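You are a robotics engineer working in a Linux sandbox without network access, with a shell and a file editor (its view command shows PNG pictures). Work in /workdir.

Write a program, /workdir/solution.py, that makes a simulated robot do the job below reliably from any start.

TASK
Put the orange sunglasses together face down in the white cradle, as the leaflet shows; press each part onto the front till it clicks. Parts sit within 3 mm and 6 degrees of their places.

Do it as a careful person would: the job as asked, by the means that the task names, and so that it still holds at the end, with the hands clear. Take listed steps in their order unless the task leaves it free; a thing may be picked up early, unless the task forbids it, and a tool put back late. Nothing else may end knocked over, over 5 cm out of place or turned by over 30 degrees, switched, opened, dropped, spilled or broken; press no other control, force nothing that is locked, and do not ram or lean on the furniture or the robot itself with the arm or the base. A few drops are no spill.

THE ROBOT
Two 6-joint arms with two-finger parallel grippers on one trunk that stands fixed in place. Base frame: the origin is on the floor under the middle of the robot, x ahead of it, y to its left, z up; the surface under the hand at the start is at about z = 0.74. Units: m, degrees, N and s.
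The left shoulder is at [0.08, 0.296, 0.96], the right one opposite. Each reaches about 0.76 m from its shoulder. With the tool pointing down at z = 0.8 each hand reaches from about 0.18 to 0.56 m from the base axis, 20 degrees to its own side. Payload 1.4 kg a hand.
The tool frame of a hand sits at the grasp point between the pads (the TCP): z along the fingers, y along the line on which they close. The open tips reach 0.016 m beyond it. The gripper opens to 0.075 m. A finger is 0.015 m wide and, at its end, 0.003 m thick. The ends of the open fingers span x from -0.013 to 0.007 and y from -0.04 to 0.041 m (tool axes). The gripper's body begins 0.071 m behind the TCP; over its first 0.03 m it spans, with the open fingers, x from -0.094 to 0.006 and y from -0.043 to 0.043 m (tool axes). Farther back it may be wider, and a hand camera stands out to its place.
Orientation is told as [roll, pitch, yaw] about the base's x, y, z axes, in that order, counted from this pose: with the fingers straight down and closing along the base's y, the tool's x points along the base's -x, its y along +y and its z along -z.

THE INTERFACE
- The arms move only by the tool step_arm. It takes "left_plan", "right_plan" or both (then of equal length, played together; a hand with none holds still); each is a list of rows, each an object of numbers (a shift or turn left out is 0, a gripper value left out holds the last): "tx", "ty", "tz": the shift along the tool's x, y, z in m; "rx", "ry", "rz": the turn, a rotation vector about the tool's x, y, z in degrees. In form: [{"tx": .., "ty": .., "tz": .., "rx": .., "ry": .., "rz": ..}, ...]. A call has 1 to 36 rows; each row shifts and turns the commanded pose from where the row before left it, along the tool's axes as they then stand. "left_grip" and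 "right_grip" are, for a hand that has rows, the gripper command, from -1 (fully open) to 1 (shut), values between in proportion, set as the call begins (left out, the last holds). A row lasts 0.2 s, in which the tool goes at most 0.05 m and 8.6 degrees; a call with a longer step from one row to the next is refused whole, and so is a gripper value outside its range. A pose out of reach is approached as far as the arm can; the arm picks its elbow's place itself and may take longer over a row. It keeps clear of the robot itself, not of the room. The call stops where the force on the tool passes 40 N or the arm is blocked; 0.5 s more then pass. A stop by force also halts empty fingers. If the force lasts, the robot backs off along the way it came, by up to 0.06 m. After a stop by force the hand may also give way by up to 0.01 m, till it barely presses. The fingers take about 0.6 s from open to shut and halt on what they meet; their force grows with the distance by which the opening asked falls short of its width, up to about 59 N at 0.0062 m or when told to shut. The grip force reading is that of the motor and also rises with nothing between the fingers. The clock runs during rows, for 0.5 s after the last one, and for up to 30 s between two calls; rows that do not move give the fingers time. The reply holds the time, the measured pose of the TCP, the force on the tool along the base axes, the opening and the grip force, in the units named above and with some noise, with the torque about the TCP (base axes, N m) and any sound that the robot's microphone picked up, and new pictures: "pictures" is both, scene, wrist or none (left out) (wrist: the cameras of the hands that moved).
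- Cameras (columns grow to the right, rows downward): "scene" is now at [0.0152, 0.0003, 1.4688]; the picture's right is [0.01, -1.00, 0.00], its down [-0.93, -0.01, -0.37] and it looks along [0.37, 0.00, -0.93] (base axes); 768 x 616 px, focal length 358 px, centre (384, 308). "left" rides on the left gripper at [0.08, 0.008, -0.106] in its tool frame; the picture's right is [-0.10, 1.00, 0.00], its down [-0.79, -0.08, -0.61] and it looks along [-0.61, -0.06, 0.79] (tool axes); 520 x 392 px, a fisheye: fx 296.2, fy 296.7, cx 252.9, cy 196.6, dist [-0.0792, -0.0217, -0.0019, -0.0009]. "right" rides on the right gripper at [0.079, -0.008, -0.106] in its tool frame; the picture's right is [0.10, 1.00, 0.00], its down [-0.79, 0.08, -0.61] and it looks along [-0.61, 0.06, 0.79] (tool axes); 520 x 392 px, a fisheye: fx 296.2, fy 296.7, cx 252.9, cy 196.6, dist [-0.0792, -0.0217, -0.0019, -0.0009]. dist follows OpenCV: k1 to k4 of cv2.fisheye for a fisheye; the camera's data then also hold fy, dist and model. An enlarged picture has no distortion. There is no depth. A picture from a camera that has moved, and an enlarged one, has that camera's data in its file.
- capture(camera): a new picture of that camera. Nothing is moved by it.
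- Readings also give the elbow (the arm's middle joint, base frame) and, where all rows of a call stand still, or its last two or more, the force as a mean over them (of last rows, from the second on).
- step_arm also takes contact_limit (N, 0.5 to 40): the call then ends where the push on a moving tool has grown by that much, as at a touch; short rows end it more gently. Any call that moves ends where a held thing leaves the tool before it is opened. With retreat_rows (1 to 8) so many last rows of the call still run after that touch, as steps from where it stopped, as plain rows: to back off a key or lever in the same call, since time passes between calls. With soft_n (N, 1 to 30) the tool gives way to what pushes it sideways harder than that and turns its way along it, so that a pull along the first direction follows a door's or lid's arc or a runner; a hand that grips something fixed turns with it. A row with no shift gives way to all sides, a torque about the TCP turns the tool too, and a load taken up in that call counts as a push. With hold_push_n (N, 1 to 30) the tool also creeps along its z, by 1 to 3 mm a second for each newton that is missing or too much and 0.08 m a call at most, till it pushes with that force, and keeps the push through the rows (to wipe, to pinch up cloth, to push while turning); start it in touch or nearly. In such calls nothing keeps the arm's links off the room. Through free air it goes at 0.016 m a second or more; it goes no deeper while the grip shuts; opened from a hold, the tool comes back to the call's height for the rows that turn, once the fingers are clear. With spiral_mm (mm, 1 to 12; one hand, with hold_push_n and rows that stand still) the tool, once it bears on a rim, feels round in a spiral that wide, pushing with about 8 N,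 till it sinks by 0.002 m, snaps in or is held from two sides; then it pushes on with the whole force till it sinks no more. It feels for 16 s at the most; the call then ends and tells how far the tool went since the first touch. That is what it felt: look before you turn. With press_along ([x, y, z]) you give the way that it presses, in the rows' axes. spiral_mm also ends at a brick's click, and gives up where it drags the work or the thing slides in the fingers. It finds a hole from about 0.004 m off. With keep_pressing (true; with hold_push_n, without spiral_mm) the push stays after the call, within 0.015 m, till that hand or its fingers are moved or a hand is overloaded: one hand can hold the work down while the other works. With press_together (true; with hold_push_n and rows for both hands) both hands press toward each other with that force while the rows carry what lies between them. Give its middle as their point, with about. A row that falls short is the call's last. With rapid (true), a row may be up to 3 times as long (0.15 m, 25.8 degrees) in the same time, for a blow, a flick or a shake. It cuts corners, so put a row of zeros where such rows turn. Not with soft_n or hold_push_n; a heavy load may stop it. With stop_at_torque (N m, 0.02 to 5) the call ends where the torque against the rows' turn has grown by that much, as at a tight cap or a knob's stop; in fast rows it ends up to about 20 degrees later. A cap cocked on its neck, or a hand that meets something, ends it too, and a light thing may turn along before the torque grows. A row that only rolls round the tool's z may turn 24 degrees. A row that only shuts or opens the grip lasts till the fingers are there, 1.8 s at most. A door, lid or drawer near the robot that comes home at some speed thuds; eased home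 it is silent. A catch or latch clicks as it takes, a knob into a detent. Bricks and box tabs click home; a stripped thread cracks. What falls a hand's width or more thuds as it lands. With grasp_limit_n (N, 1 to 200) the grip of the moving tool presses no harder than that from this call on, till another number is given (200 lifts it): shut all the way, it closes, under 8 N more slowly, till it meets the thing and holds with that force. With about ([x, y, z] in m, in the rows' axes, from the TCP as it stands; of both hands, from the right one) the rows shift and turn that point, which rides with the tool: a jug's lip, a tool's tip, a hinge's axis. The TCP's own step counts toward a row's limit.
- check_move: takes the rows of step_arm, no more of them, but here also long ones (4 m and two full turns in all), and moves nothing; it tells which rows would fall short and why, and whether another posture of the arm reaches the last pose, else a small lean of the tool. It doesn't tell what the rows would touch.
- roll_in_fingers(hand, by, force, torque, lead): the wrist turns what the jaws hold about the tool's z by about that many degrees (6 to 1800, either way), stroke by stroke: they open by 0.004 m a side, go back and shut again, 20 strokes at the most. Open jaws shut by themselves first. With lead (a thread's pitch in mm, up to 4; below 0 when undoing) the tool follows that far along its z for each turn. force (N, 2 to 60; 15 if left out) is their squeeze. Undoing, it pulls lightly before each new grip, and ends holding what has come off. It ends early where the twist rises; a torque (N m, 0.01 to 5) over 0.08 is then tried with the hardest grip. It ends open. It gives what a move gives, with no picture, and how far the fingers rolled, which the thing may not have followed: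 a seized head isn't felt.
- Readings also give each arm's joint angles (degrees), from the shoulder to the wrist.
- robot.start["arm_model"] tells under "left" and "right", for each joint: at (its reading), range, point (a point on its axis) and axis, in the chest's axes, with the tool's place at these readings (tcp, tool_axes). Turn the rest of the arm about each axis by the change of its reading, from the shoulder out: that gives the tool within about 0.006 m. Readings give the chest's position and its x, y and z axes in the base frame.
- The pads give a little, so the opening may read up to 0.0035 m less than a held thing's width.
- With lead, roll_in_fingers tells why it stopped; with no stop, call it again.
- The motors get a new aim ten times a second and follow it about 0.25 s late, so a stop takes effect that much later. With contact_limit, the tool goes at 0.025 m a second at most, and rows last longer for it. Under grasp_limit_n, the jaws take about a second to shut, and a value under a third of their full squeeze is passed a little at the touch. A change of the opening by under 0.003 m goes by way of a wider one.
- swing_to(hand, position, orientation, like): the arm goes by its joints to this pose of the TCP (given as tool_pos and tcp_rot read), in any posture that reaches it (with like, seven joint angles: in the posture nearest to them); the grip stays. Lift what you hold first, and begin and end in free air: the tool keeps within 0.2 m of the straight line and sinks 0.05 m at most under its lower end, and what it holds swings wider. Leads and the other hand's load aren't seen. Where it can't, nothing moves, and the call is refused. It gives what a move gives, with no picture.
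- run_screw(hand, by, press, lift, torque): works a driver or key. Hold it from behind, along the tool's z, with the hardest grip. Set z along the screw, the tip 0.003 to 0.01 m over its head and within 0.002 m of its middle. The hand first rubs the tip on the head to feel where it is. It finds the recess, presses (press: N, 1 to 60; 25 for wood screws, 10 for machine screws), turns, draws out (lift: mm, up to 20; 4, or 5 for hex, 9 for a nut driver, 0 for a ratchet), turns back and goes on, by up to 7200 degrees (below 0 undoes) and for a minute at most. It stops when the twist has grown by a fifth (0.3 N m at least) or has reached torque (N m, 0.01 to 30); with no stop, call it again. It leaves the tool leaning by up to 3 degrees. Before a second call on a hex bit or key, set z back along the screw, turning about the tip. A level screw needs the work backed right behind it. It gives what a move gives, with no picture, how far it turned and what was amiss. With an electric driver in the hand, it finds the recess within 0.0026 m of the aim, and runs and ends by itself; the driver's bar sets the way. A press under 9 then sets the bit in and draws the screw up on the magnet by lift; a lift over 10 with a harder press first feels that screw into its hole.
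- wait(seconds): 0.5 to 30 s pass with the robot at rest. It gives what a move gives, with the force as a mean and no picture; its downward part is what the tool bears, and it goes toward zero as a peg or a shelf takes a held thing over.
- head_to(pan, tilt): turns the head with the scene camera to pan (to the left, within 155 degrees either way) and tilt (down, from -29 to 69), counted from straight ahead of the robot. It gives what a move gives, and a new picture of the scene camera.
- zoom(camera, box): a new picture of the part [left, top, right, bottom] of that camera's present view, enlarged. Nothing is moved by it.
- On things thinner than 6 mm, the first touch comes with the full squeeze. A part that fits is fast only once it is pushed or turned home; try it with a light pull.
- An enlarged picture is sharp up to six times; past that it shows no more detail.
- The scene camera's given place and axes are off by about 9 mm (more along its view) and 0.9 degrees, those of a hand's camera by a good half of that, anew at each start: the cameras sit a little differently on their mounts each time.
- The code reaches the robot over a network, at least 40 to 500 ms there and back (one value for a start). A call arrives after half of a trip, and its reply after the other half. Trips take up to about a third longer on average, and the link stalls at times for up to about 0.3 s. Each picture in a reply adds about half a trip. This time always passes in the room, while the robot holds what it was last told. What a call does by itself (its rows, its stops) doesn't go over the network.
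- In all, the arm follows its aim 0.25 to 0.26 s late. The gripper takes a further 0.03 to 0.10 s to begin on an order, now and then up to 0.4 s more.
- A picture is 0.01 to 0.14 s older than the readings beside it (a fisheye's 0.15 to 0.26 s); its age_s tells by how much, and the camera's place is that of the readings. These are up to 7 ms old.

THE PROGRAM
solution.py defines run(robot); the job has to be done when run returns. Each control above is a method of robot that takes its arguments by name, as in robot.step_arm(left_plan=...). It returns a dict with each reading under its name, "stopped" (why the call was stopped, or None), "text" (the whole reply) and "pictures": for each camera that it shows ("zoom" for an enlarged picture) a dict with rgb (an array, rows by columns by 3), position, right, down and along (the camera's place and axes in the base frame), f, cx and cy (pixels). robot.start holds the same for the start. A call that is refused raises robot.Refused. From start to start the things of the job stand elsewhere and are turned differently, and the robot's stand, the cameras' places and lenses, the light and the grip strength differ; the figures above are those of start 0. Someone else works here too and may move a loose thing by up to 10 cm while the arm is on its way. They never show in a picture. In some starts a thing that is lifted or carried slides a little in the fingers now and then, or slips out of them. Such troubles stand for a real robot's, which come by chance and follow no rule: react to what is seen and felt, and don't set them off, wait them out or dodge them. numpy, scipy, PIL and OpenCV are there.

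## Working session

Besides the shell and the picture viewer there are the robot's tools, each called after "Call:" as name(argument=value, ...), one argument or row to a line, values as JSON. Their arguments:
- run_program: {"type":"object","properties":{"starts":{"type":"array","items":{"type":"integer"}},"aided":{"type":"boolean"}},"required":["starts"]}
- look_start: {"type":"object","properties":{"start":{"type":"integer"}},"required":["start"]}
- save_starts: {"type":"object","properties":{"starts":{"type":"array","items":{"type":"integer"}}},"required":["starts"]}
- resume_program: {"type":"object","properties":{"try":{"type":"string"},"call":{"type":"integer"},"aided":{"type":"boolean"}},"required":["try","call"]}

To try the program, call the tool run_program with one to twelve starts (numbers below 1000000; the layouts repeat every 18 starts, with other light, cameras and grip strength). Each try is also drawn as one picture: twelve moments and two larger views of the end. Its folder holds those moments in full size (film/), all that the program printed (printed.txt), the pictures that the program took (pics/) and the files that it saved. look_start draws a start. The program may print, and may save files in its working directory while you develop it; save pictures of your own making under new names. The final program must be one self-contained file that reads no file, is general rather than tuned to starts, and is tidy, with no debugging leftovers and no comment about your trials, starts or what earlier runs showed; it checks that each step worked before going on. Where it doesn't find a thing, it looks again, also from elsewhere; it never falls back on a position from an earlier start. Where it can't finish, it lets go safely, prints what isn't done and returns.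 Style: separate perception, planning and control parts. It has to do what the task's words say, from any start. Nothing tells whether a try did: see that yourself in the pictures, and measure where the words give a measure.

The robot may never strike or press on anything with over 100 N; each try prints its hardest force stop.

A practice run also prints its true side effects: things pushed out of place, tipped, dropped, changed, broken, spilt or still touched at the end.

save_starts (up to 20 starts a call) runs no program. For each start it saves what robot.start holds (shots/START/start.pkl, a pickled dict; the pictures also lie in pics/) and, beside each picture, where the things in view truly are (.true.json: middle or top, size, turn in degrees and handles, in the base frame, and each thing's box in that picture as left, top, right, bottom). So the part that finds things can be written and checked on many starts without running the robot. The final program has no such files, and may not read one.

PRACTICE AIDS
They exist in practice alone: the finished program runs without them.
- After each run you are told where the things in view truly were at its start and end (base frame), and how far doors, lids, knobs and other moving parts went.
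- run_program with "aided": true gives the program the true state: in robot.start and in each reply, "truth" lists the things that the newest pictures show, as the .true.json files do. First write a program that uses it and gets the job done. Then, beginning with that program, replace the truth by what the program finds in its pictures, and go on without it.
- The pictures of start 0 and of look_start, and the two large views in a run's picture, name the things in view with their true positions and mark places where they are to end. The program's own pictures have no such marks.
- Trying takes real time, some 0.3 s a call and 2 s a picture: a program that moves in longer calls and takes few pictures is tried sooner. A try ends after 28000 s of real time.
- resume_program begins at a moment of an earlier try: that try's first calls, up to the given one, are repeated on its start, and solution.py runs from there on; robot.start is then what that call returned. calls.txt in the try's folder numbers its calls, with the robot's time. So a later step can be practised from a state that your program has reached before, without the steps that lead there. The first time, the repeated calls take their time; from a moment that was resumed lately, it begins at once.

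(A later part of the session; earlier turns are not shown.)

```bash
cd /workdir; cat src/35_eye.py src/40_chain.py src/45_plan.py src/50_hand.py
```

```text
# ======================================================================================
# Perception: measuring with a hand's camera
# ======================================================================================

class Eye:
    """The camera of a hand."""

    def __init__(self, robot, hand):
        self.robot, self.hand = robot, hand
        self.optics = View(robot.start["pictures"][hand.side])
        self.given_mount = inverse(hand.read_tool) @ self.optics.camera
        self.mount = self.given_mount

    def capture(self):
        return View(self.robot.capture(camera=self.hand.side)["pictures"][self.hand.side])

    def enlarge(self, points, margin):
        """An enlarged picture of points that are given in the base frame."""
        box = self.optics.box_around(apply(inverse(self.hand.tool @ self.mount), points), margin, 80)
        return View(self.robot.zoom(camera=self.hand.side, box=box)["pictures"]["zoom"])

    def camera(self, view):
        """The true pose from which a picture was just taken."""
        return self.hand.chain.correction(self.hand.angles) @ view.camera @ inverse(self.given_mount) @ self.mount

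    def covered(self, view, held=None):
        """A mask of what the gripper hides, and the part (shape, pose in the tool's frame) in it."""
        tool = inverse(self.mount)
        mask = finger_shape(self.hand.reading("opening") + 0.0005, whole=True).draw(view, tool)
        if held:
            held[0].draw(view, tool @ held[1], mask)
        return cv2.dilate(mask, cv2.getStructuringElement(cv2.MORPH_ELLIPSE, (2 * int(2 + view.focal / 200) + 1,) * 2))

    def finger_sight(self):
        """An enlarged picture of the fingertips as they stand, with their roots masked."""
        given = inverse(self.given_mount)
        tips = np.array([[0.007, -0.042, 0.016], [0.007, 0.042, 0.016], [0.007, 0.0, -0.024]])
        box = self.optics.box_around(apply(given, tips), 0.012, 80)
        view = View(self.robot.zoom(camera=self.hand.side, box=box)["pictures"]["zoom"])
        roots = np.zeros(view.size[::-1], np.uint8)
        roots[int(view.project(apply(given, tips[2]))[1]):] = 1
        return finger_shape(self.hand.reading("opening")), view, roots

    def calibrate(self, sights):
        """Finds how the camera sits on the hand from sights of the fingers; tells whether it did."""
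        given = inverse(self.given_mount)
        slack = (0.004,) * 3 + (0.006,) * 3
        first = acquire(sights[:1], given, 0.016, (0,), slack)
        fit = refine(sights, first.place, given, slack, (14, 10, 8, 5, 3, 3, 2))
        if fit.support > 0.6:
            self.mount = inverse(fit.place)
        return fit.support > 0.6

    def learn(self, camera, fit, known, spread):
        """Corrects the arm's model by a fit of a thing whose pose is known within spread."""
        axes = np.kron(np.eye(2), (camera @ fit.place)[:3, :3])
        doubt = np.linalg.inv(fit.information / 10 + np.eye(6)) + np.diag(np.array(spread) ** 2)
        self.hand.chain.learn(self.hand.angles, camera @ fit.place, known, axes @ doubt @ axes.T)

    def locate(self, shape, expected, span, yaws=(0,), tilt=0.015, known=None):
        """The pose of a level thing within span of where it is expected, or None."""
        view = self.enlarge(apply(expected, shape.points), span + 0.008)
        camera = self.camera(view)
        fit = acquire([(shape, view, self.covered(view))], inverse(camera) @ expected, span, yaws,
                      (0.02, 0.02, 0.003 + span / 4, tilt, tilt, 0.3))
        if fit.support < 0.55 or fit.count < 40:
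            return None
        if known is not None:
            self.learn(camera, fit, known, (0.006, 0.006, 0.003, 0.01, 0.01, 0.02))
        return self.camera(view) @ fit.place

# ======================================================================================
# Planning: the arm's kinematics
# ======================================================================================

JOINTS = [0, 1, 3, 4, 5, 6]  # the third of the seven readings is a dummy
JOINT_MARGIN, LEAST_ELBOW_BEND = 3.0, 22.0


class Chain:
    """Forward and inverse kinematics of one arm, for many postures at a time.

    Its errors are what the hand camera has shown so far: an offset of each joint (radians)
    and a level shift between the arm and the scene camera (metres).
    """

    def __init__(self, start, side):
        model = start["arm_model"][side]
        chest = pose(np.array(start["chest axes"]).T, start["chest position"])
        self.zero = np.array(model["at"])[JOINTS]
        self.limits = np.array(model["range"])[JOINTS].T + [[JOINT_MARGIN], [-JOINT_MARGIN]]
        self.limits[0, 2] = LEAST_ELBOW_BEND
        self.points = apply(chest, np.array(model["point"])[JOINTS])
        self.axes = unit(np.array(model["axis"])[JOINTS] @ chest[:3, :3].T)
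        tool = chest @ pose(np.array(model["tool_axes"]).T, model["tcp"])
        self.tool = pose(Rotation.from_matrix(tool[:3, :3]).as_matrix(), tool[:3, 3])
        self.errors = np.zeros(8)
        self.doubt = np.diag(np.r_[np.radians([1, 1, 1.5, 3, 3, 3]), 0.015, 0.015] ** 2)

    def forward(self, angles, as_read=False):
        """Tool poses, and their twists per radian of each joint, for rows of joint angles."""
        angles = np.atleast_2d(angles)
        errors = self.errors * (not as_read)
        link = np.tile(shift(*errors[6:]), (len(angles), 1, 1))
        axes, points = [], []
        for axis, point, change in zip(self.axes, self.points, (np.radians(angles - self.zero) + errors[:6]).T):
            axes.append(link[:, :3, :3] @ axis)
            points.append(link[:, :3, :3] @ point + link[:, :3, 3])
            joint = np.tile(np.eye(4), (len(angles), 1, 1))
            joint[:, :3, :3] = Rotation.from_rotvec(change[:, None] * axis).as_matrix()
            joint[:, :3, 3] = point - joint[:, :3, :3] @ point
            link = link @ joint
        tools = link @ self.tool
        axes, points = np.stack(axes, 1), np.stack(points, 1)
        jacobians = np.concatenate([np.cross(axes, tools[:, None, :3, 3] - points), axes], 2)
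        return tools, jacobians.transpose(0, 2, 1)

    def solve(self, goals):
        """Joint angles for tool poses, and whether each pose is reached."""
        goals = np.reshape(goals, (-1, 4, 4))
        outward = goals[:, :2, 3] - self.points[0, :2]
        bearing = np.degrees(np.arctan2(outward[:, 1], outward[:, 0]))
        heading = np.degrees(np.arctan2(-goals[:, 0, 1], goals[:, 1, 1]))
        angles = np.tile([0.0, 35, 95, 45, 90, 0], (len(goals), 1))
        angles[:, [0, 5]] = np.c_[bearing, wrap(bearing - heading)] * self.axes[0, 2]
        for _ in range(30):
            angles = np.clip(angles, *self.limits)
            tools, jacobians = self.forward(angles)
            turns = Rotation.from_matrix(goals[:, :3, :3] @ tools[:, :3, :3].transpose(0, 2, 1)).as_rotvec()
            errors = np.c_[goals[:, :3, 3] - tools[:, :3, 3], turns]
            reached = np.abs(errors).max(1) < 3e-4
            if reached.all():
                break
            transposed = jacobians.transpose(0, 2, 1)
            steps = np.linalg.solve(transposed @ jacobians + 2e-5 * np.eye(6), transposed @ errors[..., None])
            steps = np.degrees(steps[..., 0])
            angles = angles + steps * np.minimum(1, 20 / (np.abs(steps).max(1, keepdims=True) + 1e-9))
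        return np.clip(angles, *self.limits), reached

    def correction(self, angles):
        """What turns the tool's pose as read into its true pose, near this posture."""
        return self.forward(angles)[0][0] @ inverse(self.forward(angles, as_read=True)[0][0])

    def learn(self, angles, seen, known, spread):
        """Updates the errors from a thing seen at one pose that is known, within spread, at another."""
        (tool,), (jacobian,) = self.forward(angles)
        jacobian[:3] += np.cross(jacobian[3:].T, seen[:3, 3] - tool[:3, 3]).T
        slopes = np.c_[jacobian, np.eye(6)[:, :2]]
        miss = np.r_[known[:3, 3] - seen[:3, 3], rotation_vector(known @ inverse(seen))]
        expected = slopes @ self.doubt @ slopes.T + spread
        expected += np.diag(np.maximum(miss ** 2 / 4 - np.diag(expected), 0) * 20)  # disbelieves outliers
        gain = self.doubt @ slopes.T @ np.linalg.inv(expected)
        self.errors = self.errors + gain @ miss
        self.doubt = self.doubt - gain @ slopes @ self.doubt + np.diag([0.003] * 6 + [0.001] * 2) ** 2

# ======================================================================================
# Planning: grips and routes
# ======================================================================================

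DOWN = pose([[0, -1, 0], [-1, 0, 0], [0, 0, -1]])  # the tool over a part, its camera toward the part's -y
FINGER_CORNER = np.array([0.007, 0.0, 0.016])  # the lowest corner of a leaning fingertip
CLUTTER_Z = TABLE_Z + 0.04  # all but the temples and the leaflet lie under this height
LIFT = 0.028
FULL_OPENING = 0.0752
SEATS = {  # the parts' places on the front, and how deep each goes in
    FRONT: ([np.eye(4)], WALL_Z * MM),
    LENS: ([shift(side * LENS_X * MM, 0, LEDGE_Z * MM) for side in SIDES], 0.002),
    PAD: ([shift(0, 0.0115, FACE_Z * MM)], 0.006),
    BAR: ([shift(0, 0.026, FACE_Z * MM)], 0.006),
    TEMPLE: ([shift(-side * 0.0675, 0.015, SOCKET_Z * MM) for side in SIDES], TANG * MM),
}


def raised(place, height):
    return shift(z=height) @ place


class Grip:
    """A way to hold a part: the tool's pose in the part's frame, and the openings (metres)."""

    def __init__(self, heading, lean, forward, height, width, clearance, standoff=0.045):
        self.lean, self.width, self.opening = lean, width * MM, (width + 2 * clearance) * MM
        self.tool = (turn("z", heading) @ shift(0, forward * MM, height * MM) @ DOWN
                     @ turn("y", -lean) @ shift(*-FINGER_CORNER))
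        self.standoff = self.tool @ shift(z=-standoff)


def grips_of(kind, lean):
    """The grips on a kind of part, with the fingers leaning away from the hand's camera."""
    sin, cos = np.sin(np.radians(lean)), np.cos(np.radians(lean))
    if kind is FRONT and lean <= 25:  # by the bridge, through the rims
        return [Grip(heading, lean, 0.15 * lean - 7, 0.3, 21, 6) for heading in (0, 180)]
    if kind is LENS and lean <= 25:  # by its long edges
        return [Grip(heading, lean, 0.1 * lean - 7.5, 0.8, 41, 6) for heading in (90, -90)]
    if kind is PAD and lean <= 40:  # by its body, short of the legs
        return [Grip(0, lean, 9 * sin / cos - 4, 3.5, 12.9, 7), Grip(180, lean, -8, 3.5, 12.9, 9)]
    if kind is BAR and lean <= 40:  # beside its middle, where the nose pad leaves room
        return [Grip(heading, lean, 9 + 9.5 * sin / cos, 3.5, 9, 7) for heading in (90, -90)]
    if kind is TEMPLE and lean >= 10:  # as low as its hook allows
        return [Grip(heading, lean, 8 * sin - 7 * cos, 74 - 7 * sin - 8 * cos, 4.7, 13, 0.085)
                for heading in (0, 180)]
    return []


def hand_boxes(opening):
    """Boxes round the fingertips, the fingers, the body, the wrist and the camera (tool frame)."""
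    half = opening / 2
    return [np.array(box) for box in (
        [[-0.015, -half - 0.005, 0.005], [0.008, half + 0.005, 0.016]],
        [[-0.035, -half - 0.010, -0.015], [0.008, half + 0.010, 0.005]],
        [[-0.075, -half - 0.025, -0.058], [0.008, half + 0.025, -0.015]],
        [[-0.096, -0.050, -0.280], [0.012, 0.050, -0.056]],
        [[0.012, -0.025, -0.135], [0.105, 0.025, -0.088]])]


def corners_of(box):
    return np.array([[x, y, z] for x in box[:, 0] for y in box[:, 1] for z in box[:, 2]])


def leaflet_points(foot):
    across, up = np.meshgrid(np.linspace(-0.5, 0.5, 22), np.linspace(0, 1, 15))
    points = np.stack([across * LEAFLET_WIDTH, up * LEAFLET_DEPTH / 2, up * LEAFLET_HEIGHT], -1)
    return apply(foot, points.reshape(-1, 3))


def gap_to(obstacles, tools, boxes):
    """For each pose of the tool, the least distance from its boxes to the obstacles' points."""
    gaps = np.ones(len(tools))
    if len(obstacles):
        local = ((obstacles[None] - tools[:, None, :3, 3]) @ tools[:, :3, :3]).astype(np.float32)
        for low, high in np.float32(boxes):
            outside = np.maximum(np.maximum(low - local, local - high), 0)
            gaps = np.minimum(gaps, np.sqrt(np.einsum("tpc,tpc->tp", outside, outside).min(1)))
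    return gaps


def height_to_spare(tools, boxes):
    """How far the boxes keep over the low things, but for a cone round each end of the way."""
    corners = np.vstack([corners_of(box) for box in boxes])
    paths = corners @ tools[:, :3, :3].transpose(0, 2, 1) + tools[:, None, :3, 3]
    floor = np.full(paths.shape[:2], CLUTTER_Z + 0.012)
    for end in (paths[0], paths[-1]):
        away = np.linalg.norm(paths[..., :2] - end[:, :2], axis=2)
        floor = np.minimum(floor, end[:, 2] - 0.003 + 1.2 * np.maximum(away - 0.015, 0))
    return (paths[..., 2] - floor).min()


def between(postures, step):
    """Postures along straight lines through the given ones, at most step degrees apart."""
    legs = [np.linspace(a, b, int(np.abs(b - a).max() / step) + 2)[1:] for a, b in zip(postures, postures[1:])]
    return np.vstack([postures[0], *legs])


def plan_route(chain, start, goal, boxes, obstacles):
    """The lowest way from one posture to another that keeps clear of everything, or None."""
    def detour(part, shoulder, elbow):
        return np.clip(start + part * (goal - start) + [0, -shoulder, elbow, shoulder - elbow, 0, 0], *chain.limits)

    routes = [[start, goal]] + [[start, detour(ease, shoulder, elbow), detour(1 - ease, shoulder, elbow), goal]
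                                for shoulder, elbow in DETOURS for ease in (0.15, 0.0)]
    ends = gap_to(obstacles, chain.forward([start, goal])[0], boxes)
    for wanted in (0.03, 0.012):
        for route in routes:
            tools = chain.forward(between(route, 2.0))[0]
            from_ends = np.linalg.norm(tools[:, None, :3, 3] - tools[[0, -1], :3, 3], axis=2)
            needed = np.minimum(wanted, (0.7 * ends + 0.3 * from_ends).min(1))
            if height_to_spare(tools, boxes) >= 0 and np.all(gap_to(obstacles, tools, boxes) >= needed):
                return route
    return None


DETOURS = sorted(((shoulder, elbow) for shoulder in (2, 5, 8, 12, 18, 26, 36, 48) for elbow in (-12, 0, 10, 22, 36, 52)),
                 key=lambda item: item[0] + 0.3 * abs(item[1] - 0.5 * item[0]))


def ease_of(chain, tools, opening, obstacles):
    """For groups of tool poses, the degrees to spare in the joints; below zero where one won't do."""
    angles, reached = chain.solve(tools)
    flat = tools.reshape(-1, 4, 4)
    spare = np.minimum(angles - chain.limits[0], chain.limits[1] - angles).min(1)
    spare[~reached] = -1
    spare[reached] -= 1000 * (gap_to(obstacles, flat[reached], hand_boxes(opening)) < 0.012)
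    return spare.reshape(tools.shape[:-2]).min(-1)


class Transfer:
    """A hand and a grip that can take a part from one pose to another."""

    def __init__(self, hand, grip, source, cost):
        self.hand, self.grip, self.source, self.cost = hand, grip, source, cost


def plan_transfer(hands, kind, source, target, obstacles):
    """The most upright transfer that is within reach and clear of the obstacles, or None."""
    options = [(grip, source @ turn("z", flip)) for lean in range(0, 55, 5) for grip in grips_of(kind, lean)
               for flip in range(0, 360, kind.period)]
    tools = np.array([[tool for place in (start, target)
                       for tool in (place @ grip.tool, raised(place @ grip.tool, LIFT), place @ grip.standoff)]
                      for grip, start in options])
    transfers = [Transfer(hand, grip, start, grip.lean + 0.8 * max(0, 8 - spare))
                 for hand in hands
                 for (grip, start), spare in zip(options, ease_of(hand.chain, tools, options[0][0].opening, obstacles))
                 if spare >= 0]
    return min(transfers, key=lambda transfer: transfer.cost, default=None)


def plan_viewpoint(chain, point, obstacles, headings=(0, 25, -25, 50, -50, 90, -90)):
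    """A pose of the tool from which its camera sees a point past the open fingertips, or None."""
    outward = point[:2] - chain.points[0, :2]
    bearing = np.degrees(np.arctan2(outward[1], outward[0]))
    tools = np.array([shift(*point) @ turn("z", bearing - 90 + heading) @ DOWN @ turn("y", -lean) @ shift(-0.01, 0, -0.085)
                      for lean in range(0, 45, 10) for heading in headings])
    usable = ease_of(chain, tools[:, None], FULL_OPENING, obstacles) >= 0
    return tools[np.argmax(usable)] if usable.any() else None

# ======================================================================================
# Control: one arm with its gripper
# ======================================================================================

STILL = {"tz": 0.0}
SWING = np.array([1.4, 0, 0, 0, 1.4, 1.4])  # takes up the play and friction of the joints that a lift leaves alone


class Trouble(Exception):
    """A step did not work out; the job looks again and retries."""


def row_between(start, end):
    step = inverse(start) @ end
    return dict(zip(("tx", "ty", "tz", "rx", "ry", "rz"),
                    map(float, np.r_[step[:3, 3], np.degrees(rotation_vector(step))])))


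def rows_between(start, end, step):
    """Rows along a straight line, each at most step metres long."""
    twist = to_twist(inverse(start) @ end)
    count = int(max(np.linalg.norm(twist[:3]) / step, np.linalg.norm(twist[3:]) / (3 * step))) + 1
    places = [start @ from_twist(twist * part) for part in np.linspace(0, 1, count + 1)]
    return [row_between(a, b) for a, b in zip(places, places[1:])]


class Hand:
    """Moves one tool. Poses are true ones, as far as the chain's errors are known."""

    def __init__(self, robot, side):
        self.robot, self.side = robot, side
        self.chain = Chain(robot.start, side)
        self.reply = robot.start

    def heard_click(self):
        return any(line.startswith("heard") and ("snap" in line or "click" in line)
                   for line in self.reply["text"].splitlines())

    def reading(self, name):
        return self.reply[f"{self.side}_{name}"]

    @property
    def angles(self):
        return np.array(self.reading("joint angles"))[JOINTS]

    @property
    def read_tool(self):
        rotation = Rotation.from_euler("xyz", self.reading("tcp_rot"), degrees=True).as_matrix()
        return pose(rotation @ np.diag([-1.0, 1.0, -1.0]), self.reading("tool_pos"))

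    @property
    def tool(self):
        return self.chain.correction(self.angles) @ self.read_tool

    def as_read(self, goal):
        return inverse(self.chain.correction(self.chain.solve(goal)[0])) @ goal

    def play(self, rows, opening=None, **options):
        """Runs rows till they end or the robot stops them; tells why it stopped."""
        if opening is not None:
            options[f"{self.side}_grip"] = float(np.clip(1 - 2 * opening / FULL_OPENING, -1, 1))
        for first in range(0, len(rows), 36):
            self.reply = self.robot.step_arm(**{f"{self.side}_plan": rows[first:first + 36]}, **options)
            if self.reply["stopped"]:
                break
        return self.reply["stopped"]

    def play_freely(self, rows, **options):
        stopped = self.play(rows, **options)
        if stopped:
            raise Trouble(f"the {self.side} hand was stopped: {stopped}")

    def follow(self, route, opening=None):
        """Goes through postures."""
        tools = self.chain.forward(between(route, 3.5), as_read=True)[0]
        rows = [row for a, b in zip(tools, tools[1:]) for row in rows_between(a, b, 0.045)]
        self.play_freely(rows + [STILL] * 2, opening=opening)

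    def glide(self, *goals, step=0.008):
        """Goes along straight lines."""
        places = [self.read_tool] + [self.as_read(goal) for goal in goals]
        self.play_freely([row for a, b in zip(places, places[1:]) for row in rows_between(a, b, step)] + [STILL] * 2)

    def approach(self, goal, rise):
        """Rows that come down on a goal from the same side in every joint, so that friction repeats."""
        top = self.as_read(raised(goal, rise))
        angles = self.chain.solve(raised(goal, rise))[0]
        here, aside = self.chain.forward(np.vstack([angles, angles + SWING]), as_read=True)[0]
        aside = top @ inverse(here) @ aside
        over = raised(self.read_tool, max(0.0, top[2, 3] - self.read_tool[2, 3]))
        return (rows_between(self.read_tool, over, 0.012) + rows_between(over, aside, 0.02) + [STILL]
                + rows_between(aside, top, 0.02) + [STILL] + rows_between(top, self.as_read(goal), 0.004))

    def miss(self, goal, point=(0, 0, 0)):
        """How far a point of the tool lies from where it would be at a goal."""
        return apply(self.tool, point) - apply(goal, point)

    def settle(self, goal, rise=0.01, tolerance=0.0006, point=(0, 0, 0), tries=4):
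        """Comes down on a goal again and again till the readings agree with it."""
        for _ in range(tries):
            self.play_freely(self.approach(goal, rise) + [STILL] * 2)
            if np.linalg.norm(self.miss(goal, point)) < tolerance and angle_of(inverse(self.tool) @ goal) < 0.5:
                break

    def open_to(self, opening):
        self.play([STILL] * 4, opening=opening)

    def shut(self, force):
        self.play([STILL] * 8, opening=0.0, grasp_limit_n=force)
        return self.reading("opening")

    def press(self, force, **options):
        """Pushes straight down."""
        down = (-UP @ self.tool[:3, :3]).tolist()
        return self.play([STILL] * 6, hold_push_n=force, press_along=down, **options)
```

```bash
cd /workdir; cat dev/exp2.py dev/hook.py dev/lib.py dev/fits.py dev/t_scene.py
```

```text
def run(robot):
    hands=[Hand(robot,s) for s in('left','right')]
    for h,sg in zip(hands,SIDES):
        h.eye=Eye(robot,h);h.park=h.chain.solve(shift(.22,sg*.5,.96)@turn('z',-90)@DOWN)[0][0]
        h.follow([h.angles,h.park])
    for h in hands:
        sights=[]
        for o in(0.0752,0.038,0.012):
            h.open_to(o);sights.append(h.eye.finger_sight())
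        note('calib',h.eye.calibrate(sights),tw(inverse(h.eye.given_mount)@h.eye.mount))
    S=Scene(robot);S.look();P={}
    for k,n in((CRADLE,1),(FRONT,1),(LENS,2),(PAD,1),(BAR,1),(TEMPLE,2)):
        P[k]=sorted(S.find(k,n),key=lambda p:-p[1,3]);note(k.name,[pw(p) for p in P[k]])
    cradle=P[CRADLE][0];tall=list(P[TEMPLE]);st=dict(h=None,slack=np.eye(4),rims=[1,-1]);done=[]
    def obst(): return np.vstack([leaflet_points(S.leaflet)]+[apply(p,TEMPLE.shape.points[::20]) for p in tall])
    def go(h,q,opening,extra=[]):
        route=plan_route(h.chain,h.angles,q,hand_boxes(max(opening or 0,h.reading('opening')))+extra,obst());h.follow(route,opening)
    def travel(h,goal,opening,extra=[]):
        if st['h'] not in(None,h): go(st['h'],st['h'].park,None)
        st['h']=h;q,ok=h.chain.solve(goal);go(h,q[0],opening,extra)
    def errs(h): return np.round(h.chain.errors*np.r_[[57.3]*6,1e3,1e3],1)
    for h in hands[::-1]:
        travel(h,plan_viewpoint(h.chain,cradle[:3,3],obst()),0.0752)
        for sp in(.05,.01):
            c=h.eye.locate(CRADLE.shape,cradle,sp,(-8,-4,0,4,8),0.06,cradle);note('cradle',pw(c),errs(h))
    def see_cradle(h,views,held=None):
        cam=h.eye.camera(views[-1]);masks=[h.eye.covered(v,held) for v in views]
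        f=acquire([(CRADLE.shape,v,m) for v,m in zip(views,masks)],inverse(cam)@cradle,.015,(0,),(.02,.02,.01,.03,.03,.1),keep=1)
        if done:
            ms=[]
            for v,m in zip(views,masks):
                k=np.zeros_like(m)
                for kd,se in done: kd.shape.draw(v,f.place@st['slack']@se,k)
                ms.append(m|cv2.dilate(k,np.ones((5,5),'u1')))
            f=refine([(CRADLE.shape,v,m) for v,m in zip(views,ms)],f.place,f.place,(.02,.02,.01,.03,.03,.1),(4,3,2))
        note('cradle',round(f.support,2),pw(cam@f.place));return cam,f,masks
    for kind in (FRONT,LENS,PAD,BAR,TEMPLE):
      for source,seat in zip(P[kind],SEATS[kind][0]):
        depth=SEATS[kind][1]
        if kind is TEMPLE: tall.pop(0)
        t=plan_transfer(hands,kind,source,cradle@seat,obst());g=t.grip;h=t.hand;note('==',kind.name,h.side,'lean',g.lean)
        travel(h,t.source@g.standoff,g.opening)
        place=h.eye.locate(kind.shape,t.source,.025,(-8,-4,0,4,8),known=t.source);note('seen',pw(place),errs(h))
        h.glide(raised(place@g.tool,.02))
        h.settle(raised(place@g.tool,.012),tolerance=.001)
        place=h.eye.locate(kind.shape,place,.006);note('seen',pw(place))
        h.settle(place@g.tool,.015,tries=2)
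        place=h.eye.locate(kind.shape,place,.004);note('seen',pw(place),tw(inverse(place@g.tool)@h.tool))
        held=inverse(h.tool)@place
        note('width',h.shut(50 if kind is TEMPLE else 30))
        h.glide(raised(h.tool,LIFT))
        def measure(held,views):
            m=inverse(h.eye.mount)
            f=acquire([(kind.shape,v,h.eye.covered(v)) for v in views[::-1]],m@held,.005,(0,),(.002,.002,.001,.015,.015,.05),keep=1)
            note('held',round(f.support,2),tw(inverse(held)@h.eye.mount@f.place),tw(g.tool@h.eye.mount@f.place));return h.eye.mount@f.place
        held=measure(held,[h.eye.enlarge(apply(h.tool@held,kind.shape.points),.01)])
        if kind is TEMPLE: h.eye.enlarge(apply(h.tool@held,np.array([[0,0,-.01],[0,0,.005]])),.01)
        pts=apply(held,kind.shape.points)
        travel(h,raised(cradle@seat@inverse(held),LIFT),None,[np.array([pts.min(0),pts.max(0)])])
        for i in range(3):
            near=kind.shape.points[kind.shape.points[:,2]<.02]
            views=[h.eye.capture(),h.eye.enlarge(np.vstack([apply(cradle@seat,near),apply(h.tool@held,near)]),.015)]
            held=measure(held,views[:1] if kind is TEMPLE else views)
            cam,f,_=see_cradle(h,views,(kind.shape,held))
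            target=cam@f.place@st['slack']@seat;goal=target@inverse(held);off=lambda:tw(inverse(target)@h.tool@held);note('off',off())
            if i<2: h.settle(raised(goal,depth+.003),point=held[:3,3])
        h.play(h.approach(raised(goal,max(depth-.003,0)),.015)+[STILL]*2);note('down',off(),h.reading('ft_force'),h.heard_click())
        clicked=False
        if kind not in(FRONT,LENS):
            for F in(4,8,14):
                h.press(F);note('press',F,off(),h.reading('ft_force'),h.heard_click());clicked=h.heard_click()
                h.eye.enlarge(apply(target,near),.015)
                if clicked:break
            if not clicked and off()[2]>1:
                h.play([STILL]*6,hold_push_n=12,spiral_mm=4,press_along=(-UP@h.tool[:3,:3]).tolist());note('spiral',off(),h.reply['stopped'],h.heard_click());clicked=h.heard_click()
        h.open_to(g.width+(.02 if kind is TEMPLE else .008));note('open',off())
        if kind is TEMPLE: h.glide(target@g.standoff);tall.append(cradle@seat)
        else:h.glide(raised(h.tool,LIFT))
        if kind is LENS or kind in(BAR,PAD) and not clicked:
            h.open_to(0.0);G=target@Grip(yaw_of(inverse(target)@h.tool@inverse(DOWN)),g.lean,-5,kind.shape.points[:,2].max()*1e3+.6,0,0).tool
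            h.settle(raised(G,.004),tries=2)
            for F in(5,10,20):
                h.press(F);note('press',F,tw(inverse(G)@h.tool),h.reading('ft_force'),h.heard_click())
                if h.heard_click():break
            h.glide(raised(h.tool,LIFT))
        done.append((kind,seat))
        if kind is LENS: st['rims'].pop(0)
        travel(h,plan_viewpoint(h.chain,cradle[:3,3],obst()),0.0752)
        views=[h.eye.enlarge(apply(cradle,CRADLE.shape.points),.01)];cam,f,masks=see_cradle(h,views)
        for kd,se in done:
            if kd not in(FRONT,LENS): kd.shape.draw(views[0],f.place@se,masks[0])
        f2=refine([(front_shape(st['rims'],2.5),views[0],masks[0])],f.place,f.place,(.002,.002,.0001,.001,.001,.03));st['slack']=inverse(f.place)@f2.place;note('front',round(f2.support,2),tw(st['slack']))
    go(h,h.park,None)

# ---------------------------------------------------------------- development only
import pickle as _pk, time as _tm, traceback as _tb
from PIL import Image as _Im
_FITS=[];_N=[0];_T0=[0]
def tw(M): return np.round(to_twist(M)*[1e3,1e3,1e3,57.3,57.3,57.3],1)
def pw(M): return f"({M[0,3]*1e3:.1f},{M[1,3]*1e3:.1f},{M[2,3]*1e3:.1f} yaw {yaw_of(M):.1f} tilt {tilt_of(M):.1f})"
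class _Proxy:
    def __init__(s,r): s._r=r;s.start=r.start;s.Refused=r.Refused;s.truth=r.start.get('truth');s.log=open('trace.txt','w')
    def __getattr__(s,n):
        f=getattr(s._r,n)
        def g(**k):
            r=f(**k);_N[0]+=1
            for c,p in (r.get('pictures') or {}).items(): p['tag']=f'p{_T0[0]}';_T0[0]+=1
            if r.get('truth'): s.truth=r['truth']
            if n not in('zoom','capture','head_to'):
                sd='left' if 'left_plan' in k else 'right'
                extra=[l for l in r['text'].split('\n') if not l.startswith(('left_','right_','time_s','chest','head','truth','left joints','right joints'))]
                print(_N[0],n,sd,{a:(len(b) if a.endswith('plan') else np.round(b,2).tolist()) for a,b in k.items()},'t',r['time_s'],r.get(sd+'_tool_pos'),r.get(sd+'_ft_force'),r.get(sd+'_opening'),r.get(sd+'_grip_force'),r['stopped'],extra,file=s.log,flush=True)
            return r
        return g
_vi=View.__init__
def _vinit(s,p): _vi(s,p);s.tag=p.get('tag','000')
View.__init__=_vinit
_refine=refine;_acquire=acquire;_depth=[0]
def _record(sights,fit,prior,slack):
    ims=[]
    for v in {id(x[1]):x[1] for x in sights}.values():
        im=v.rgb.astype(np.uint8).copy()
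        for sh,vv,h in sights:
            if vv is v:
                px,_=v.project_edges(*sh.contour_points(fit.place,sh.contour(v,fit.place,h)))
                for u in px: cv2.circle(im,tuple(np.round(u*8).astype(int)),6,(0,255,255),-1,cv2.LINE_AA,3)
        cv2.putText(im,f'{len(_FITS)} {v.tag} {fit.support:.2f} {fit.count}',(4,24),0,.8,(255,255,0),2);ims.append(im)
    w=sum(i.shape[1] for i in ims);out=np.zeros((max(i.shape[0] for i in ims),w,3),np.uint8);x=0
    for i in ims: out[:i.shape[0],x:x+i.shape[1]]=i;x+=i.shape[1]
    _Im.fromarray(out).save(f'fit_{len(_FITS):03d}.jpg',quality=88)
    _FITS.append(dict(tags=[x[1].tag for x in sights],tones=[x[0].tone for x in sights],place=fit.place,prior=prior,slack=slack,support=fit.support,count=fit.count,hidden=[None if x[2] is None else np.packbits(x[2]>0) for x in sights]))
def refine(sights,place,prior,slack,*a,**k):
    f=_refine(sights,place,prior,slack,*a,**k)
    if not _depth[0]:_record(sights,f,prior,slack)
    return f
def acquire(sights,place,span,yaws,slack,*a,**k):
    _depth[0]+=1
    try: f=_acquire(sights,place,span,yaws,slack,*a,**k)
    finally:_depth[0]-=1
    _record(sights,f,place,slack);return f
_run=run
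def run(robot):
    try: _run(_Proxy(robot))
    except Exception: _tb.print_exc(file=__import__('sys').stdout)
    finally: _pk.dump(_FITS,open('fits.pkl','wb'))
def note(*a): print(f'[{_N[0]} f{len(_FITS)-1} p{_T0[0]-1}]',*a)
import sys,pickle,json,glob,os
for f in sorted(glob.glob('/workdir/src/[0-8]*.py')): exec(compile(open(f).read(),f,'exec'))
from PIL import Image
sys.path.insert(0,'/workdir/dev');from sheet import sheet
def flat(c,yaw): return shift(*c)@turn('z',yaw)
def load(path):
    j=json.load(open(path[:-4]+'.json'));j['rgb']=np.array(Image.open(path).convert('RGB'));return View(j)
def overlay(view,shape,place,hidden=None,im=None,col=(0,255,255),up=1):
    if im is None: im=cv2.resize(view.rgb.astype(np.uint8),None,fx=up,fy=up,interpolation=cv2.INTER_CUBIC)
    ch=shape.contour(view,place,hidden);px,_=view.project_edges(*shape.contour_points(place,ch))
    for u in (px+.5)*up-.5: cv2.circle(im,tuple(np.round(u*8).astype(int)),5,col,-1,cv2.LINE_AA,3)
    return im
def truth(s): return json.load(open(glob.glob(f'/workdir/shots/{s}/pics/*scene.true.json')[0]))['things']
def start(s): return pickle.load(open(f'/workdir/shots/{s}/start.pkl','rb'))
def tw(M): return np.round(to_twist(M)*[1e3,1e3,1e3,57.3,57.3,57.3],1)
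def pics(run):
    d=glob.glob(f'/workdir/runs/{run}*')[0]
    return sorted(glob.glob(f'{d}/pics/*.png'),key=lambda f:int(f.split('/')[-1].split('_')[0]))[3:]
def fits(run): return pickle.load(open(glob.glob(f'/workdir/runs/{run}*')[0]+'/fits.pkl','rb'))
def mask_of(f,i,v): return None if f['hidden'][i] is None else np.unpackbits(f['hidden'][i])[:v.size[0]*v.size[1]].reshape(v.size[::-1])
import sys,glob
from PIL import Image
d=glob.glob(f'/workdir/runs/{sys.argv[1]}*')[0];h=int(sys.argv[2]);W=1560
ims=[Image.open(f'{d}/fit_{int(a):03d}.jpg' if a.isdigit() else sorted(glob.glob(f'{d}/pics/*.png'),key=lambda f:int(f.split('/')[-1].split('_')[0]))[3:][int(a[1:])]).convert('RGB') for a in sys.argv[3:]]
ims=[i.resize((i.width*h//i.height,h),Image.LANCZOS) for i in ims]
x=y=0;pos=[]
for i in ims:
    if x+i.width>W:x=0;y+=h
    pos.append((x,y));x+=i.width
o=Image.new('RGB',(max(p[0]+i.width for p,i in zip(pos,ims)),y+h))
for p,i in zip(pos,ims):o.paste(i,p)
o.save('/workdir/pics/t1.png')
exec(open('/workdir/dev/lib.py').read())
import time
C=pickle.load(open('dev/cradles.pkl','rb'))
N={'frame front':FRONT,'sun lens':LENS,'nose pad':PAD,'brow bar':BAR,'temple arm':TEMPLE}
for s in range(18):
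    v=View(start(s)['pictures']['scene']);t0=time.time();m=colour_masks(v);S=Scene(None);S.view=v;S.leaflet,S.leaflet_outline=find_leaflet(v,m)
    out=f'{s:2d} leaf '+(str(np.round(S.leaflet[:2,3],2))+f'{yaw_of(S.leaflet):.0f}' if S.leaflet is not None else 'NONE')
    for k,c in [(N[t['name']],t['centre']) for t in truth(s) if t['name'] in N]+[(CRADLE,C[s][:3,3])]:
        tried=[]
        for g in candidates(v,m,k,k.rests[0]):
            p=middle_of(k,g)
            if not S.printed(p) and all(np.linalg.norm(p-a)>.02 for a in tried):tried.append(p)
        d=[np.linalg.norm(p[:2]-c[:2]) for p in tried]
        out+=f' {k.name[:3]}:'+(f'{np.argmin(d)}/{len(d)}({min(d)*1e3:.0f})' if d else '-')
    print(out,round(time.time()-t0,1))
```

View /workdir/start0/pics/000_scene.png

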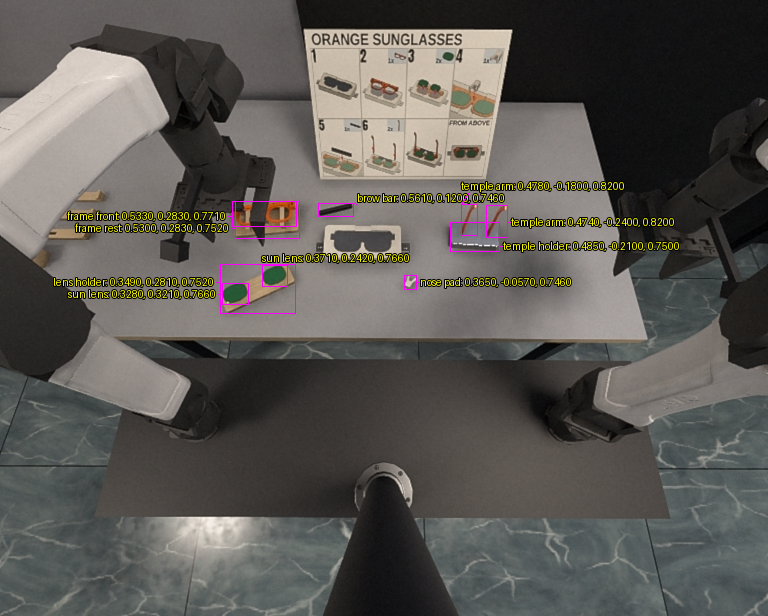

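```bash
cd /workdir; cat runs/012_start0/printed.txt | cut -c1-200; ls runs/012_start0; tail -30 runs/012_start0/trace.txt | cut -c1-220
```

```text
[8 f1 p2] calib True [ 3.8 -3.1 -8.3  0.1  0.3  0.5]
[14 f3 p5] calib True [-7.6 -0.2  6.3  0.1 -0.2 -0.2]
[16 f4 p7] cradle ['(457.5,51.9,762.0 yaw -89.8 tilt 0.0)']
[18 f6 p9] front ['(530.1,284.7,764.0 yaw -83.0 tilt 0.0)']
[20 f8 p11] lens ['(328.3,321.9,764.0 yaw 118.2 tilt 0.0)', '(371.1,242.9,764.0 yaw 118.3 tilt 0.0)']
[21 f9 p12] nose pad ['(360.0,-51.3,740.0 yaw 60.3 tilt 0.0)']
[22 f10 p13] brow bar ['(561.3,121.9,740.0 yaw 106.9 tilt 0.0)']
[24 f12 p15] temple ['(486.4,-177.7,760.0 yaw -94.4 tilt 0.0)', '(482.6,-237.2,760.0 yaw -94.6 tilt 0.0)']
[26 f13 p16] cradle (456.9,52.5,762.2 yaw -89.7 tilt 0.3) [-0.3  0.2  0.3  0.6 -1.5  1.4  3.8 -3.1]
[27 f14 p17] cradle (457.0,52.0,762.0 yaw -89.8 tilt 0.1) [-0.3  0.2  0.3  0.7 -1.7  1.4  4.9 -3.3]
[30 f15 p18] cradle (458.2,52.3,762.6 yaw -89.5 tilt 0.6) [ 0.4 -0.  -0.2 -1.5  1.5 -2.2 -4.8 -2.5]
[31 f16 p19] cradle (457.9,52.0,762.4 yaw -89.7 tilt 0.3) [ 0.5 -0.  -0.2 -1.8  1.8 -2.3 -7.  -2.6]
[31 f16 p19] == front left lean 0
[33 f17 p20] seen (531.1,283.6,764.1 yaw -83.2 tilt 0.4) [ 0.3 -0.  -0.2 -1.9  1.9 -2.3 -8.6 -2.8]
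[37 f18 p21] seen (531.1,285.4,763.6 yaw -82.9 tilt 0.5)
[40 f19 p22] seen (530.9,285.9,763.5 yaw -82.8 tilt 0.5) [ 0.3 -0.8  0.6  0.1  0.1  0.1]
[41 f19 p22] width 0.0218
[43 f20 p23] held 0.99 [0.7 0.3 0.1 0.  0.1 0.4] [-0.1  0.7  0.8  0.1  0.2  0.5]
[46 f21 p25] held 0.98 [ 0.2 -1.2 -2.  -3.1 -0.2 -0.4] [ 0.1 -0.5 -1.2 -2.9 -0.   0.1]
[46 f22 p25] cradle 0.95 (456.8,52.3,762.6 yaw -89.7 tilt 0.3)
[46 f22 p25] off [-0.2 -2.6 31.4 -2.9 -0.3 -1. ]
[52 f23 p27] held 0.91 [-0.  -0.   0.  -0.1 -0.1 -0. ] [ 0.  -0.6 -1.2 -3.  -0.1  0. ]
[52 f24 p27] cradle 1.0 (456.9,52.5,762.6 yaw -89.7 tilt 0.3)
[52 f24 p27] off [-0.7 -2.2  2.9 -0.2  0.2 -0.2]
[58 f25 p29] held 0.96 [-0.  -0.1  0.1 -0.1 -0.  -0. ] [-0.  -0.6 -1.1 -3.1 -0.1  0. ]
[58 f26 p29] cradle 0.99 (456.8,53.1,762.3 yaw -89.7 tilt 0.4)
[58 f26 p29] off [ 1.1 -0.2  5.5 -0.  -0.1 -0.1]
[59 f26 p29] down [ 0.1  0.4  1.   0.   0.1 -0.1] [0.0, 0.5, 2.1] False
[60 f26 p29] open [-0.4 -1.1 -1.1 -0.1  0.1 -0.1]
[63 f28 p30] cradle 1.0 (457.0,52.4,762.9 yaw -89.5 tilt 0.4)
[63 f29 p30] front 0.85 [-0.1 -0.3  0.   0.  -0.  -0.1]
[63 f29 p30] == lens left lean 0
[65 f30 p31] seen (327.8,322.4,762.8 yaw 119.2 tilt 0.0) [ 0.4  0.1 -0.5 -1.8  1.9 -2.5 -8.7 -2.8]
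[69 f31 p32] seen (328.0,322.2,762.3 yaw 118.7 tilt 0.6)
[72 f32 p33] seen (327.6,322.1,762.3 yaw 118.9 tilt 1.0) [ 0.6 -0.8 -0.1 -0.3  0.3  0.2]
[73 f32 p33] width 0.0398
[75 f33 p34] held 0.82 [-0.1 -0.7  0.6  0.6 -0.2  0.2] [ 0.6 -0.1  0.5  0.2 -0.6  0.4]
[79 f34 p36] held 0.86 [ 0.7 -0.2 -0.5  0.5  0.5  0.4] [ 1.2 -0.2  0.   0.8 -0.1  0.8]
[79 f36 p36] cradle 0.46 (456.7,52.8,762.3 yaw -88.7 tilt 2.0)
[79 f36 p36] off [ 5.3 -0.2 30.2  2.6  0.9 -0.4]
[84 f37 p38] held 0.76 [-1.3  0.4  0.9 -0.1 -1.3 -1.8] [-0.1  0.2  0.9  0.7 -1.4 -1. ]
[84 f39 p38] cradle 0.84 (458.7,52.5,762.8 yaw -89.8 tilt 1.0)
[84 f39 p38] off [-1.7 -1.1  5.7 -0.8 -2.2 -0.7]
[90 f40 p40] held 0.64 [ 0.3 -0.3  1.9  0.1 -1.4  0.3] [ 0.1 -0.2  2.8  0.8 -2.8 -0.7]
[90 f42 p40] cradle 0.82 (459.3,52.8,763.4 yaw -89.7 tilt 1.0)
[90 f42 p40] off [ 0.8 -1.2  6.2 -0.  -1.3  0.1]
[91 f42 p40] down [-6.2 -2.9  3.  -1.  -0.1  0. ] [1.4, -1.8, 5.9] False
[92 f42 p40] open [-7.6 -5.3  3.5 -1.3  0.4  0.1]
[97 f42 p40] press 5 [ 0.3 -0.8  1.3 -0.   0.1  0.2] [3.6, -3.4, 8.8] False
[98 f42 p40] press 10 [ 0.5 -0.7  2.  -0.1  0.2  0.1] [3.3, -4.4, 11.9] False
[99 f42 p40] press 20 [ 1.3 -0.8  4.2 -0.7  0.7  0.3] [1.5, -2.9, 20.7] False
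[102 f44 p41] cradle 1.0 (458.2,52.3,763.1 yaw -89.7 tilt 0.2)
[102 f45 p41] front 0.79 [ 0.1  0.4 -0.  -0.  -0.   0.2]
[102 f45 p41] == lens left lean 0
[104 f46 p42] seen (371.6,244.3,763.6 yaw -61.5 tilt 0.1) [ 0.4  0.1 -0.6 -1.8  1.8 -2.5 -9.  -3.4]
[108 f47 p43] seen (371.1,243.9,762.8 yaw -61.4 tilt 0.4)
[111 f48 p44] seen (371.2,244.0,762.8 yaw -61.4 tilt 0.7) [-1.  -0.1 -1.2 -0.6 -0.1  0. ]
[112 f48 p44] width 0.0398
[114 f49 p45] held 0.88 [ 0.1 -0.1  1.1 -0.3 -0.4  0. ] [-0.9 -0.2 -0.  -0.9 -0.3  0.1]
[117 f50 p47] held 0.91 [ 0.5 -0.1 -0.2  0.1  0.8  0.4] [-0.5 -0.2 -0.2 -0.8  0.5  0.5]
[117 f52 p47] cradle 0.98 (457.9,51.6,763.1 yaw -90.0 tilt 0.4)
[117 f52 p47] off [ 3.8 -2.5 31.   0.6  0.1  0.7]
[123 f53 p49] held 0.87 [ 0.1 -0.  -0.1 -0.   0.3 -0.1] [-0.4 -0.3 -0.3 -0.8  0.7  0.4]
[123 f55 p49] cradle 0.93 (458.7,52.5,762.5 yaw -89.7 tilt 1.1)
[123 f55 p49] off [ 1.  -1.6  4.7  0.7  0.7 -0.6]
[127 f56 p51] held 0.85 [-0.1  0.   0.1 -0.1  0.1 -0.2] [-0.5 -0.2 -0.2 -0.9  0.8  0.2]
[127 f58 p51] cradle 0.92 (458.2,52.0,762.7 yaw -89.9 tilt 0.5)
[127 f58 p51] off [-0.8  0.4  4.7 -0.5 -0.3  0. ]
[128 f58 p51] down [-0.4  0.   0.3 -0.4 -0.  -0. ] [-0.3, -0.9, 1.8] False
[129 f58 p51] open [ 0.2  3.3  0.7  0.4 -0.1 -0.4]
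[134 f58 p51] press 5 [ 0.3 -0.4  1.6 -0.2  0.2 -0.1] [3.6, -3.0, 11.2] True
[137 f60 p52] cradle 1.0 (457.5,52.0,763.5 yaw -89.7 tilt 0.2)
[137 f61 p52] front 0.83 [-0.5 -0.3 -0.  -0.  -0.   0.1]
[137 f61 p52] == nose pad right lean 15
[141 f62 p53] seen (358.9,-50.7,737.8 yaw 61.4 tilt 0.3) [-0.4  0.1  0.1  0.9 -1.6  1.7  5.1 -3. ]
Traceback (most recent call last):
  File "solution.py", line 1174, in run
    try: _run(_Proxy(robot))
         ~~~~^^^^^^^^^^^^^^^
  File "solution.py", line 1077, in run
    place=h.eye.locate(kind.shape,place,.006);note('seen',pw(place))
                                                          ~~^^^^^^^
  File "solution.py", line 1131, in pw
    def pw(M): return f"({M[0,3]*1e3:.1f},{M[1,3]*1e3:.1f},{M[2,3]*1e3:.1f} yaw {yaw_of(M):.1f} tilt {tilt_of(M):.1f})"
                          ~^^^^^
TypeError: 'NoneType' object is not subscriptable
calls.txt
film
film.png
fit_000.jpg
fit_001.jpg
fit_002.jpg
fit_003.jpg
fit_004.jpg
fit_005.jpg
fit_006.jpg
fit_007.jpg
fit_008.jpg
fit_009.jpg
fit_010.jpg
fit_011.jpg
fit_012.jpg
fit_013.jpg
fit_014.jpg
fit_015.jpg
fit_016.jpg
fit_017.jpg
fit_018.jpg
fit_019.jpg
fit_020.jpg
fit_021.jpg
fit_022.jpg
fit_023.jpg
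fit_024.jpg
fit_025.jpg
fit_026.jpg
fit_027.jpg
fit_028.jpg
fit_029.jpg
fit_030.jpg
fit_031.jpg
fit_032.jpg
fit_033.jpg
fit_034.jpg
fit_035.jpg
fit_036.jpg
fit_037.jpg
fit_038.jpg
fit_039.jpg
fit_040.jpg
fit_041.jpg
fit_042.jpg
fit_043.jpg
fit_044.jpg
fit_045.jpg
fit_046.jpg
fit_047.jpg
fit_048.jpg
fit_049.jpg
fit_050.jpg
fit_051.jpg
fit_052.jpg
fit_053.jpg
fit_054.jpg
fit_055.jpg
fit_056.jpg
fit_057.jpg
fit_058.jpg
fit_059.jpg
fit_060.jpg
fit_061.jpg
fit_062.jpg
fit_063.jpg
fits.pkl
pics
printed.txt
solution.py
trace.txt
103 step_arm left {'left_plan': 28, 'left_grip': -0.41} t 193.6 [0.3638, 0.2427, 0.8226] [3.1, -1.3, -0.4] 0.053 0.0 None []
105 step_arm left {'left_plan': 5} t 195.5 [0.3678, 0.2462, 0.801] [-0.4, -0.3, 1.8] 0.053 0.0 None []
106 step_arm left {'left_plan': 10} t 198.1 [0.3676, 0.2498, 0.7918] [-1.1, 0.0, 2.2] 0.053 0.0 None []
107 step_arm left {'left_plan': 10} t 200.7 [0.367, 0.2472, 0.792] [-1.0, 0.2, 1.4] 0.053 0.0 None []
109 step_arm left {'left_plan': 11} t 203.7 [0.3662, 0.2469, 0.778] [-0.2, -0.1, 1.9] 0.053 0.1 None []
110 step_arm left {'left_plan': 12} t 206.7 [0.367, 0.2458, 0.7798] [-0.9, 0.0, 2.5] 0.053 0.1 None []
112 step_arm left {'left_plan': 8, 'grasp_limit_n': 30, 'left_grip': 1.0} t 209.7 [0.3671, 0.246, 0.7787] [-4.1, 0.0, 1.4] 0.0398 27.6 None []
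113 step_arm left {'left_plan': 6} t 211.5 [0.3672, 0.2463, 0.8033] [-0.1, -0.8, -3.1] 0.0398 27.7 None []
115 step_arm left {'left_plan': 16} t 215.5 [0.4528, 0.0893, 0.8122] [-4.9, 3.1, 0.4] 0.0398 27.5 None []
118 step_arm left {'left_plan': 10} t 218.6 [0.4549, 0.0959, 0.7888] [-0.1, -1.0, 3.6] 0.0398 27.8 None []
119 step_arm left {'left_plan': 10} t 221.2 [0.4555, 0.0923, 0.7862] [0.1, -0.7, 2.2] 0.0398 27.8 None []
120 step_arm left {'left_plan': 10} t 223.8 [0.4548, 0.0937, 0.7863] [-0.3, 0.5, 2.2] 0.0398 27.4 None []
121 step_arm left {'left_plan': 10} t 226.5 [0.4542, 0.0931, 0.7854] [-0.3, -0.5, 1.8] 0.0398 27.7 None []
124 step_arm left {'left_plan': 10} t 229.7 [0.4566, 0.0936, 0.7866] [-0.3, -0.5, 2.1] 0.0398 27.6 None []
125 step_arm left {'left_plan': 10} t 232.3 [0.4559, 0.0944, 0.7857] [0.1, 0.2, 1.3] 0.0398 27.9 None []
128 step_arm left {'left_plan': 11} t 235.6 [0.4554, 0.0939, 0.7813] [-0.3, -0.9, 1.8] 0.0398 27.5 None []
129 step_arm left {'left_plan': 4, 'left_grip': -0.3} t 237.2 [0.4585, 0.0934, 0.7814] [5.2, -2.8, 6.4] 0.049 0.1 None []
130 step_arm left {'left_plan': 6} t 239.0 [0.4563, 0.0938, 0.803] [0.0, -0.3, -2.4] 0.049 0.0 None []
131 step_arm left {'left_plan': 4, 'left_grip': 1.0} t 242.0 [0.4562, 0.0936, 0.8048] [-2.7, 1.5, -0.9] 0.0 37.5 None []
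132 step_arm left {'left_plan': 10} t 244.6 [0.455, 0.091, 0.7921] [-2.1, 1.0, 1.6] 0.0 37.1 None []
133 step_arm left {'left_plan': 10} t 247.2 [0.4545, 0.0921, 0.788] [-4.8, 3.4, 1.5] 0.0 36.8 None []
134 step_arm left {'left_plan': 6, 'hold_push_n': 5, 'press_along': [-0.0, 0.01, 1.0]} t 249.0 [0.455, 0.0916, 0.7826] [3.6, -3.0, 11.2] 0.0 37.6 None ['heard: snap']
135 step_arm left {'left_plan': 6} t 250.8 [0.455, 0.0911, 0.8021] [0.8, -0.7, -3.1] 0.0 37.4 None []
136 step_arm left {'left_plan': 32, 'left_grip': -1.0} t 257.9 [0.4688, 0.057, 0.8523] [-7.1, 3.2, -0.9] 0.0751 0.1 None []
138 step_arm left {'left_plan': 28} t 264.5 [0.2171, 0.4972, 0.9621] [3.0, 2.2, 1.0] 0.0751 0.1 None []
139 step_arm right {'right_plan': 36, 'right_grip': 0.28} t 272.4 [0.3683, -0.0515, 0.8107] [-1.8, -0.9, 1.6] 0.0269 0.1 None []
140 step_arm right {'right_plan': 1, 'right_grip': 0.28} t 273.2 [0.3687, -0.0511, 0.8106] [-1.1, -0.1, 0.7] 0.0269 0.0 None []
142 step_arm right {'right_plan': 7} t 275.5 [0.36, -0.0451, 0.7807] [0.6, -0.4, 1.5] 0.0269 0.0 None []
143 step_arm right {'right_plan': 10} t 278.1 [0.3588, -0.043, 0.7718] [-0.2, 0.1, 1.5] 0.0269 0.0 None []
144 step_arm right {'right_plan': 10} t 280.7 [0.3588, -0.0446, 0.7717] [-1.4, 0.2, 1.4] 0.0269 0.0 None []
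```

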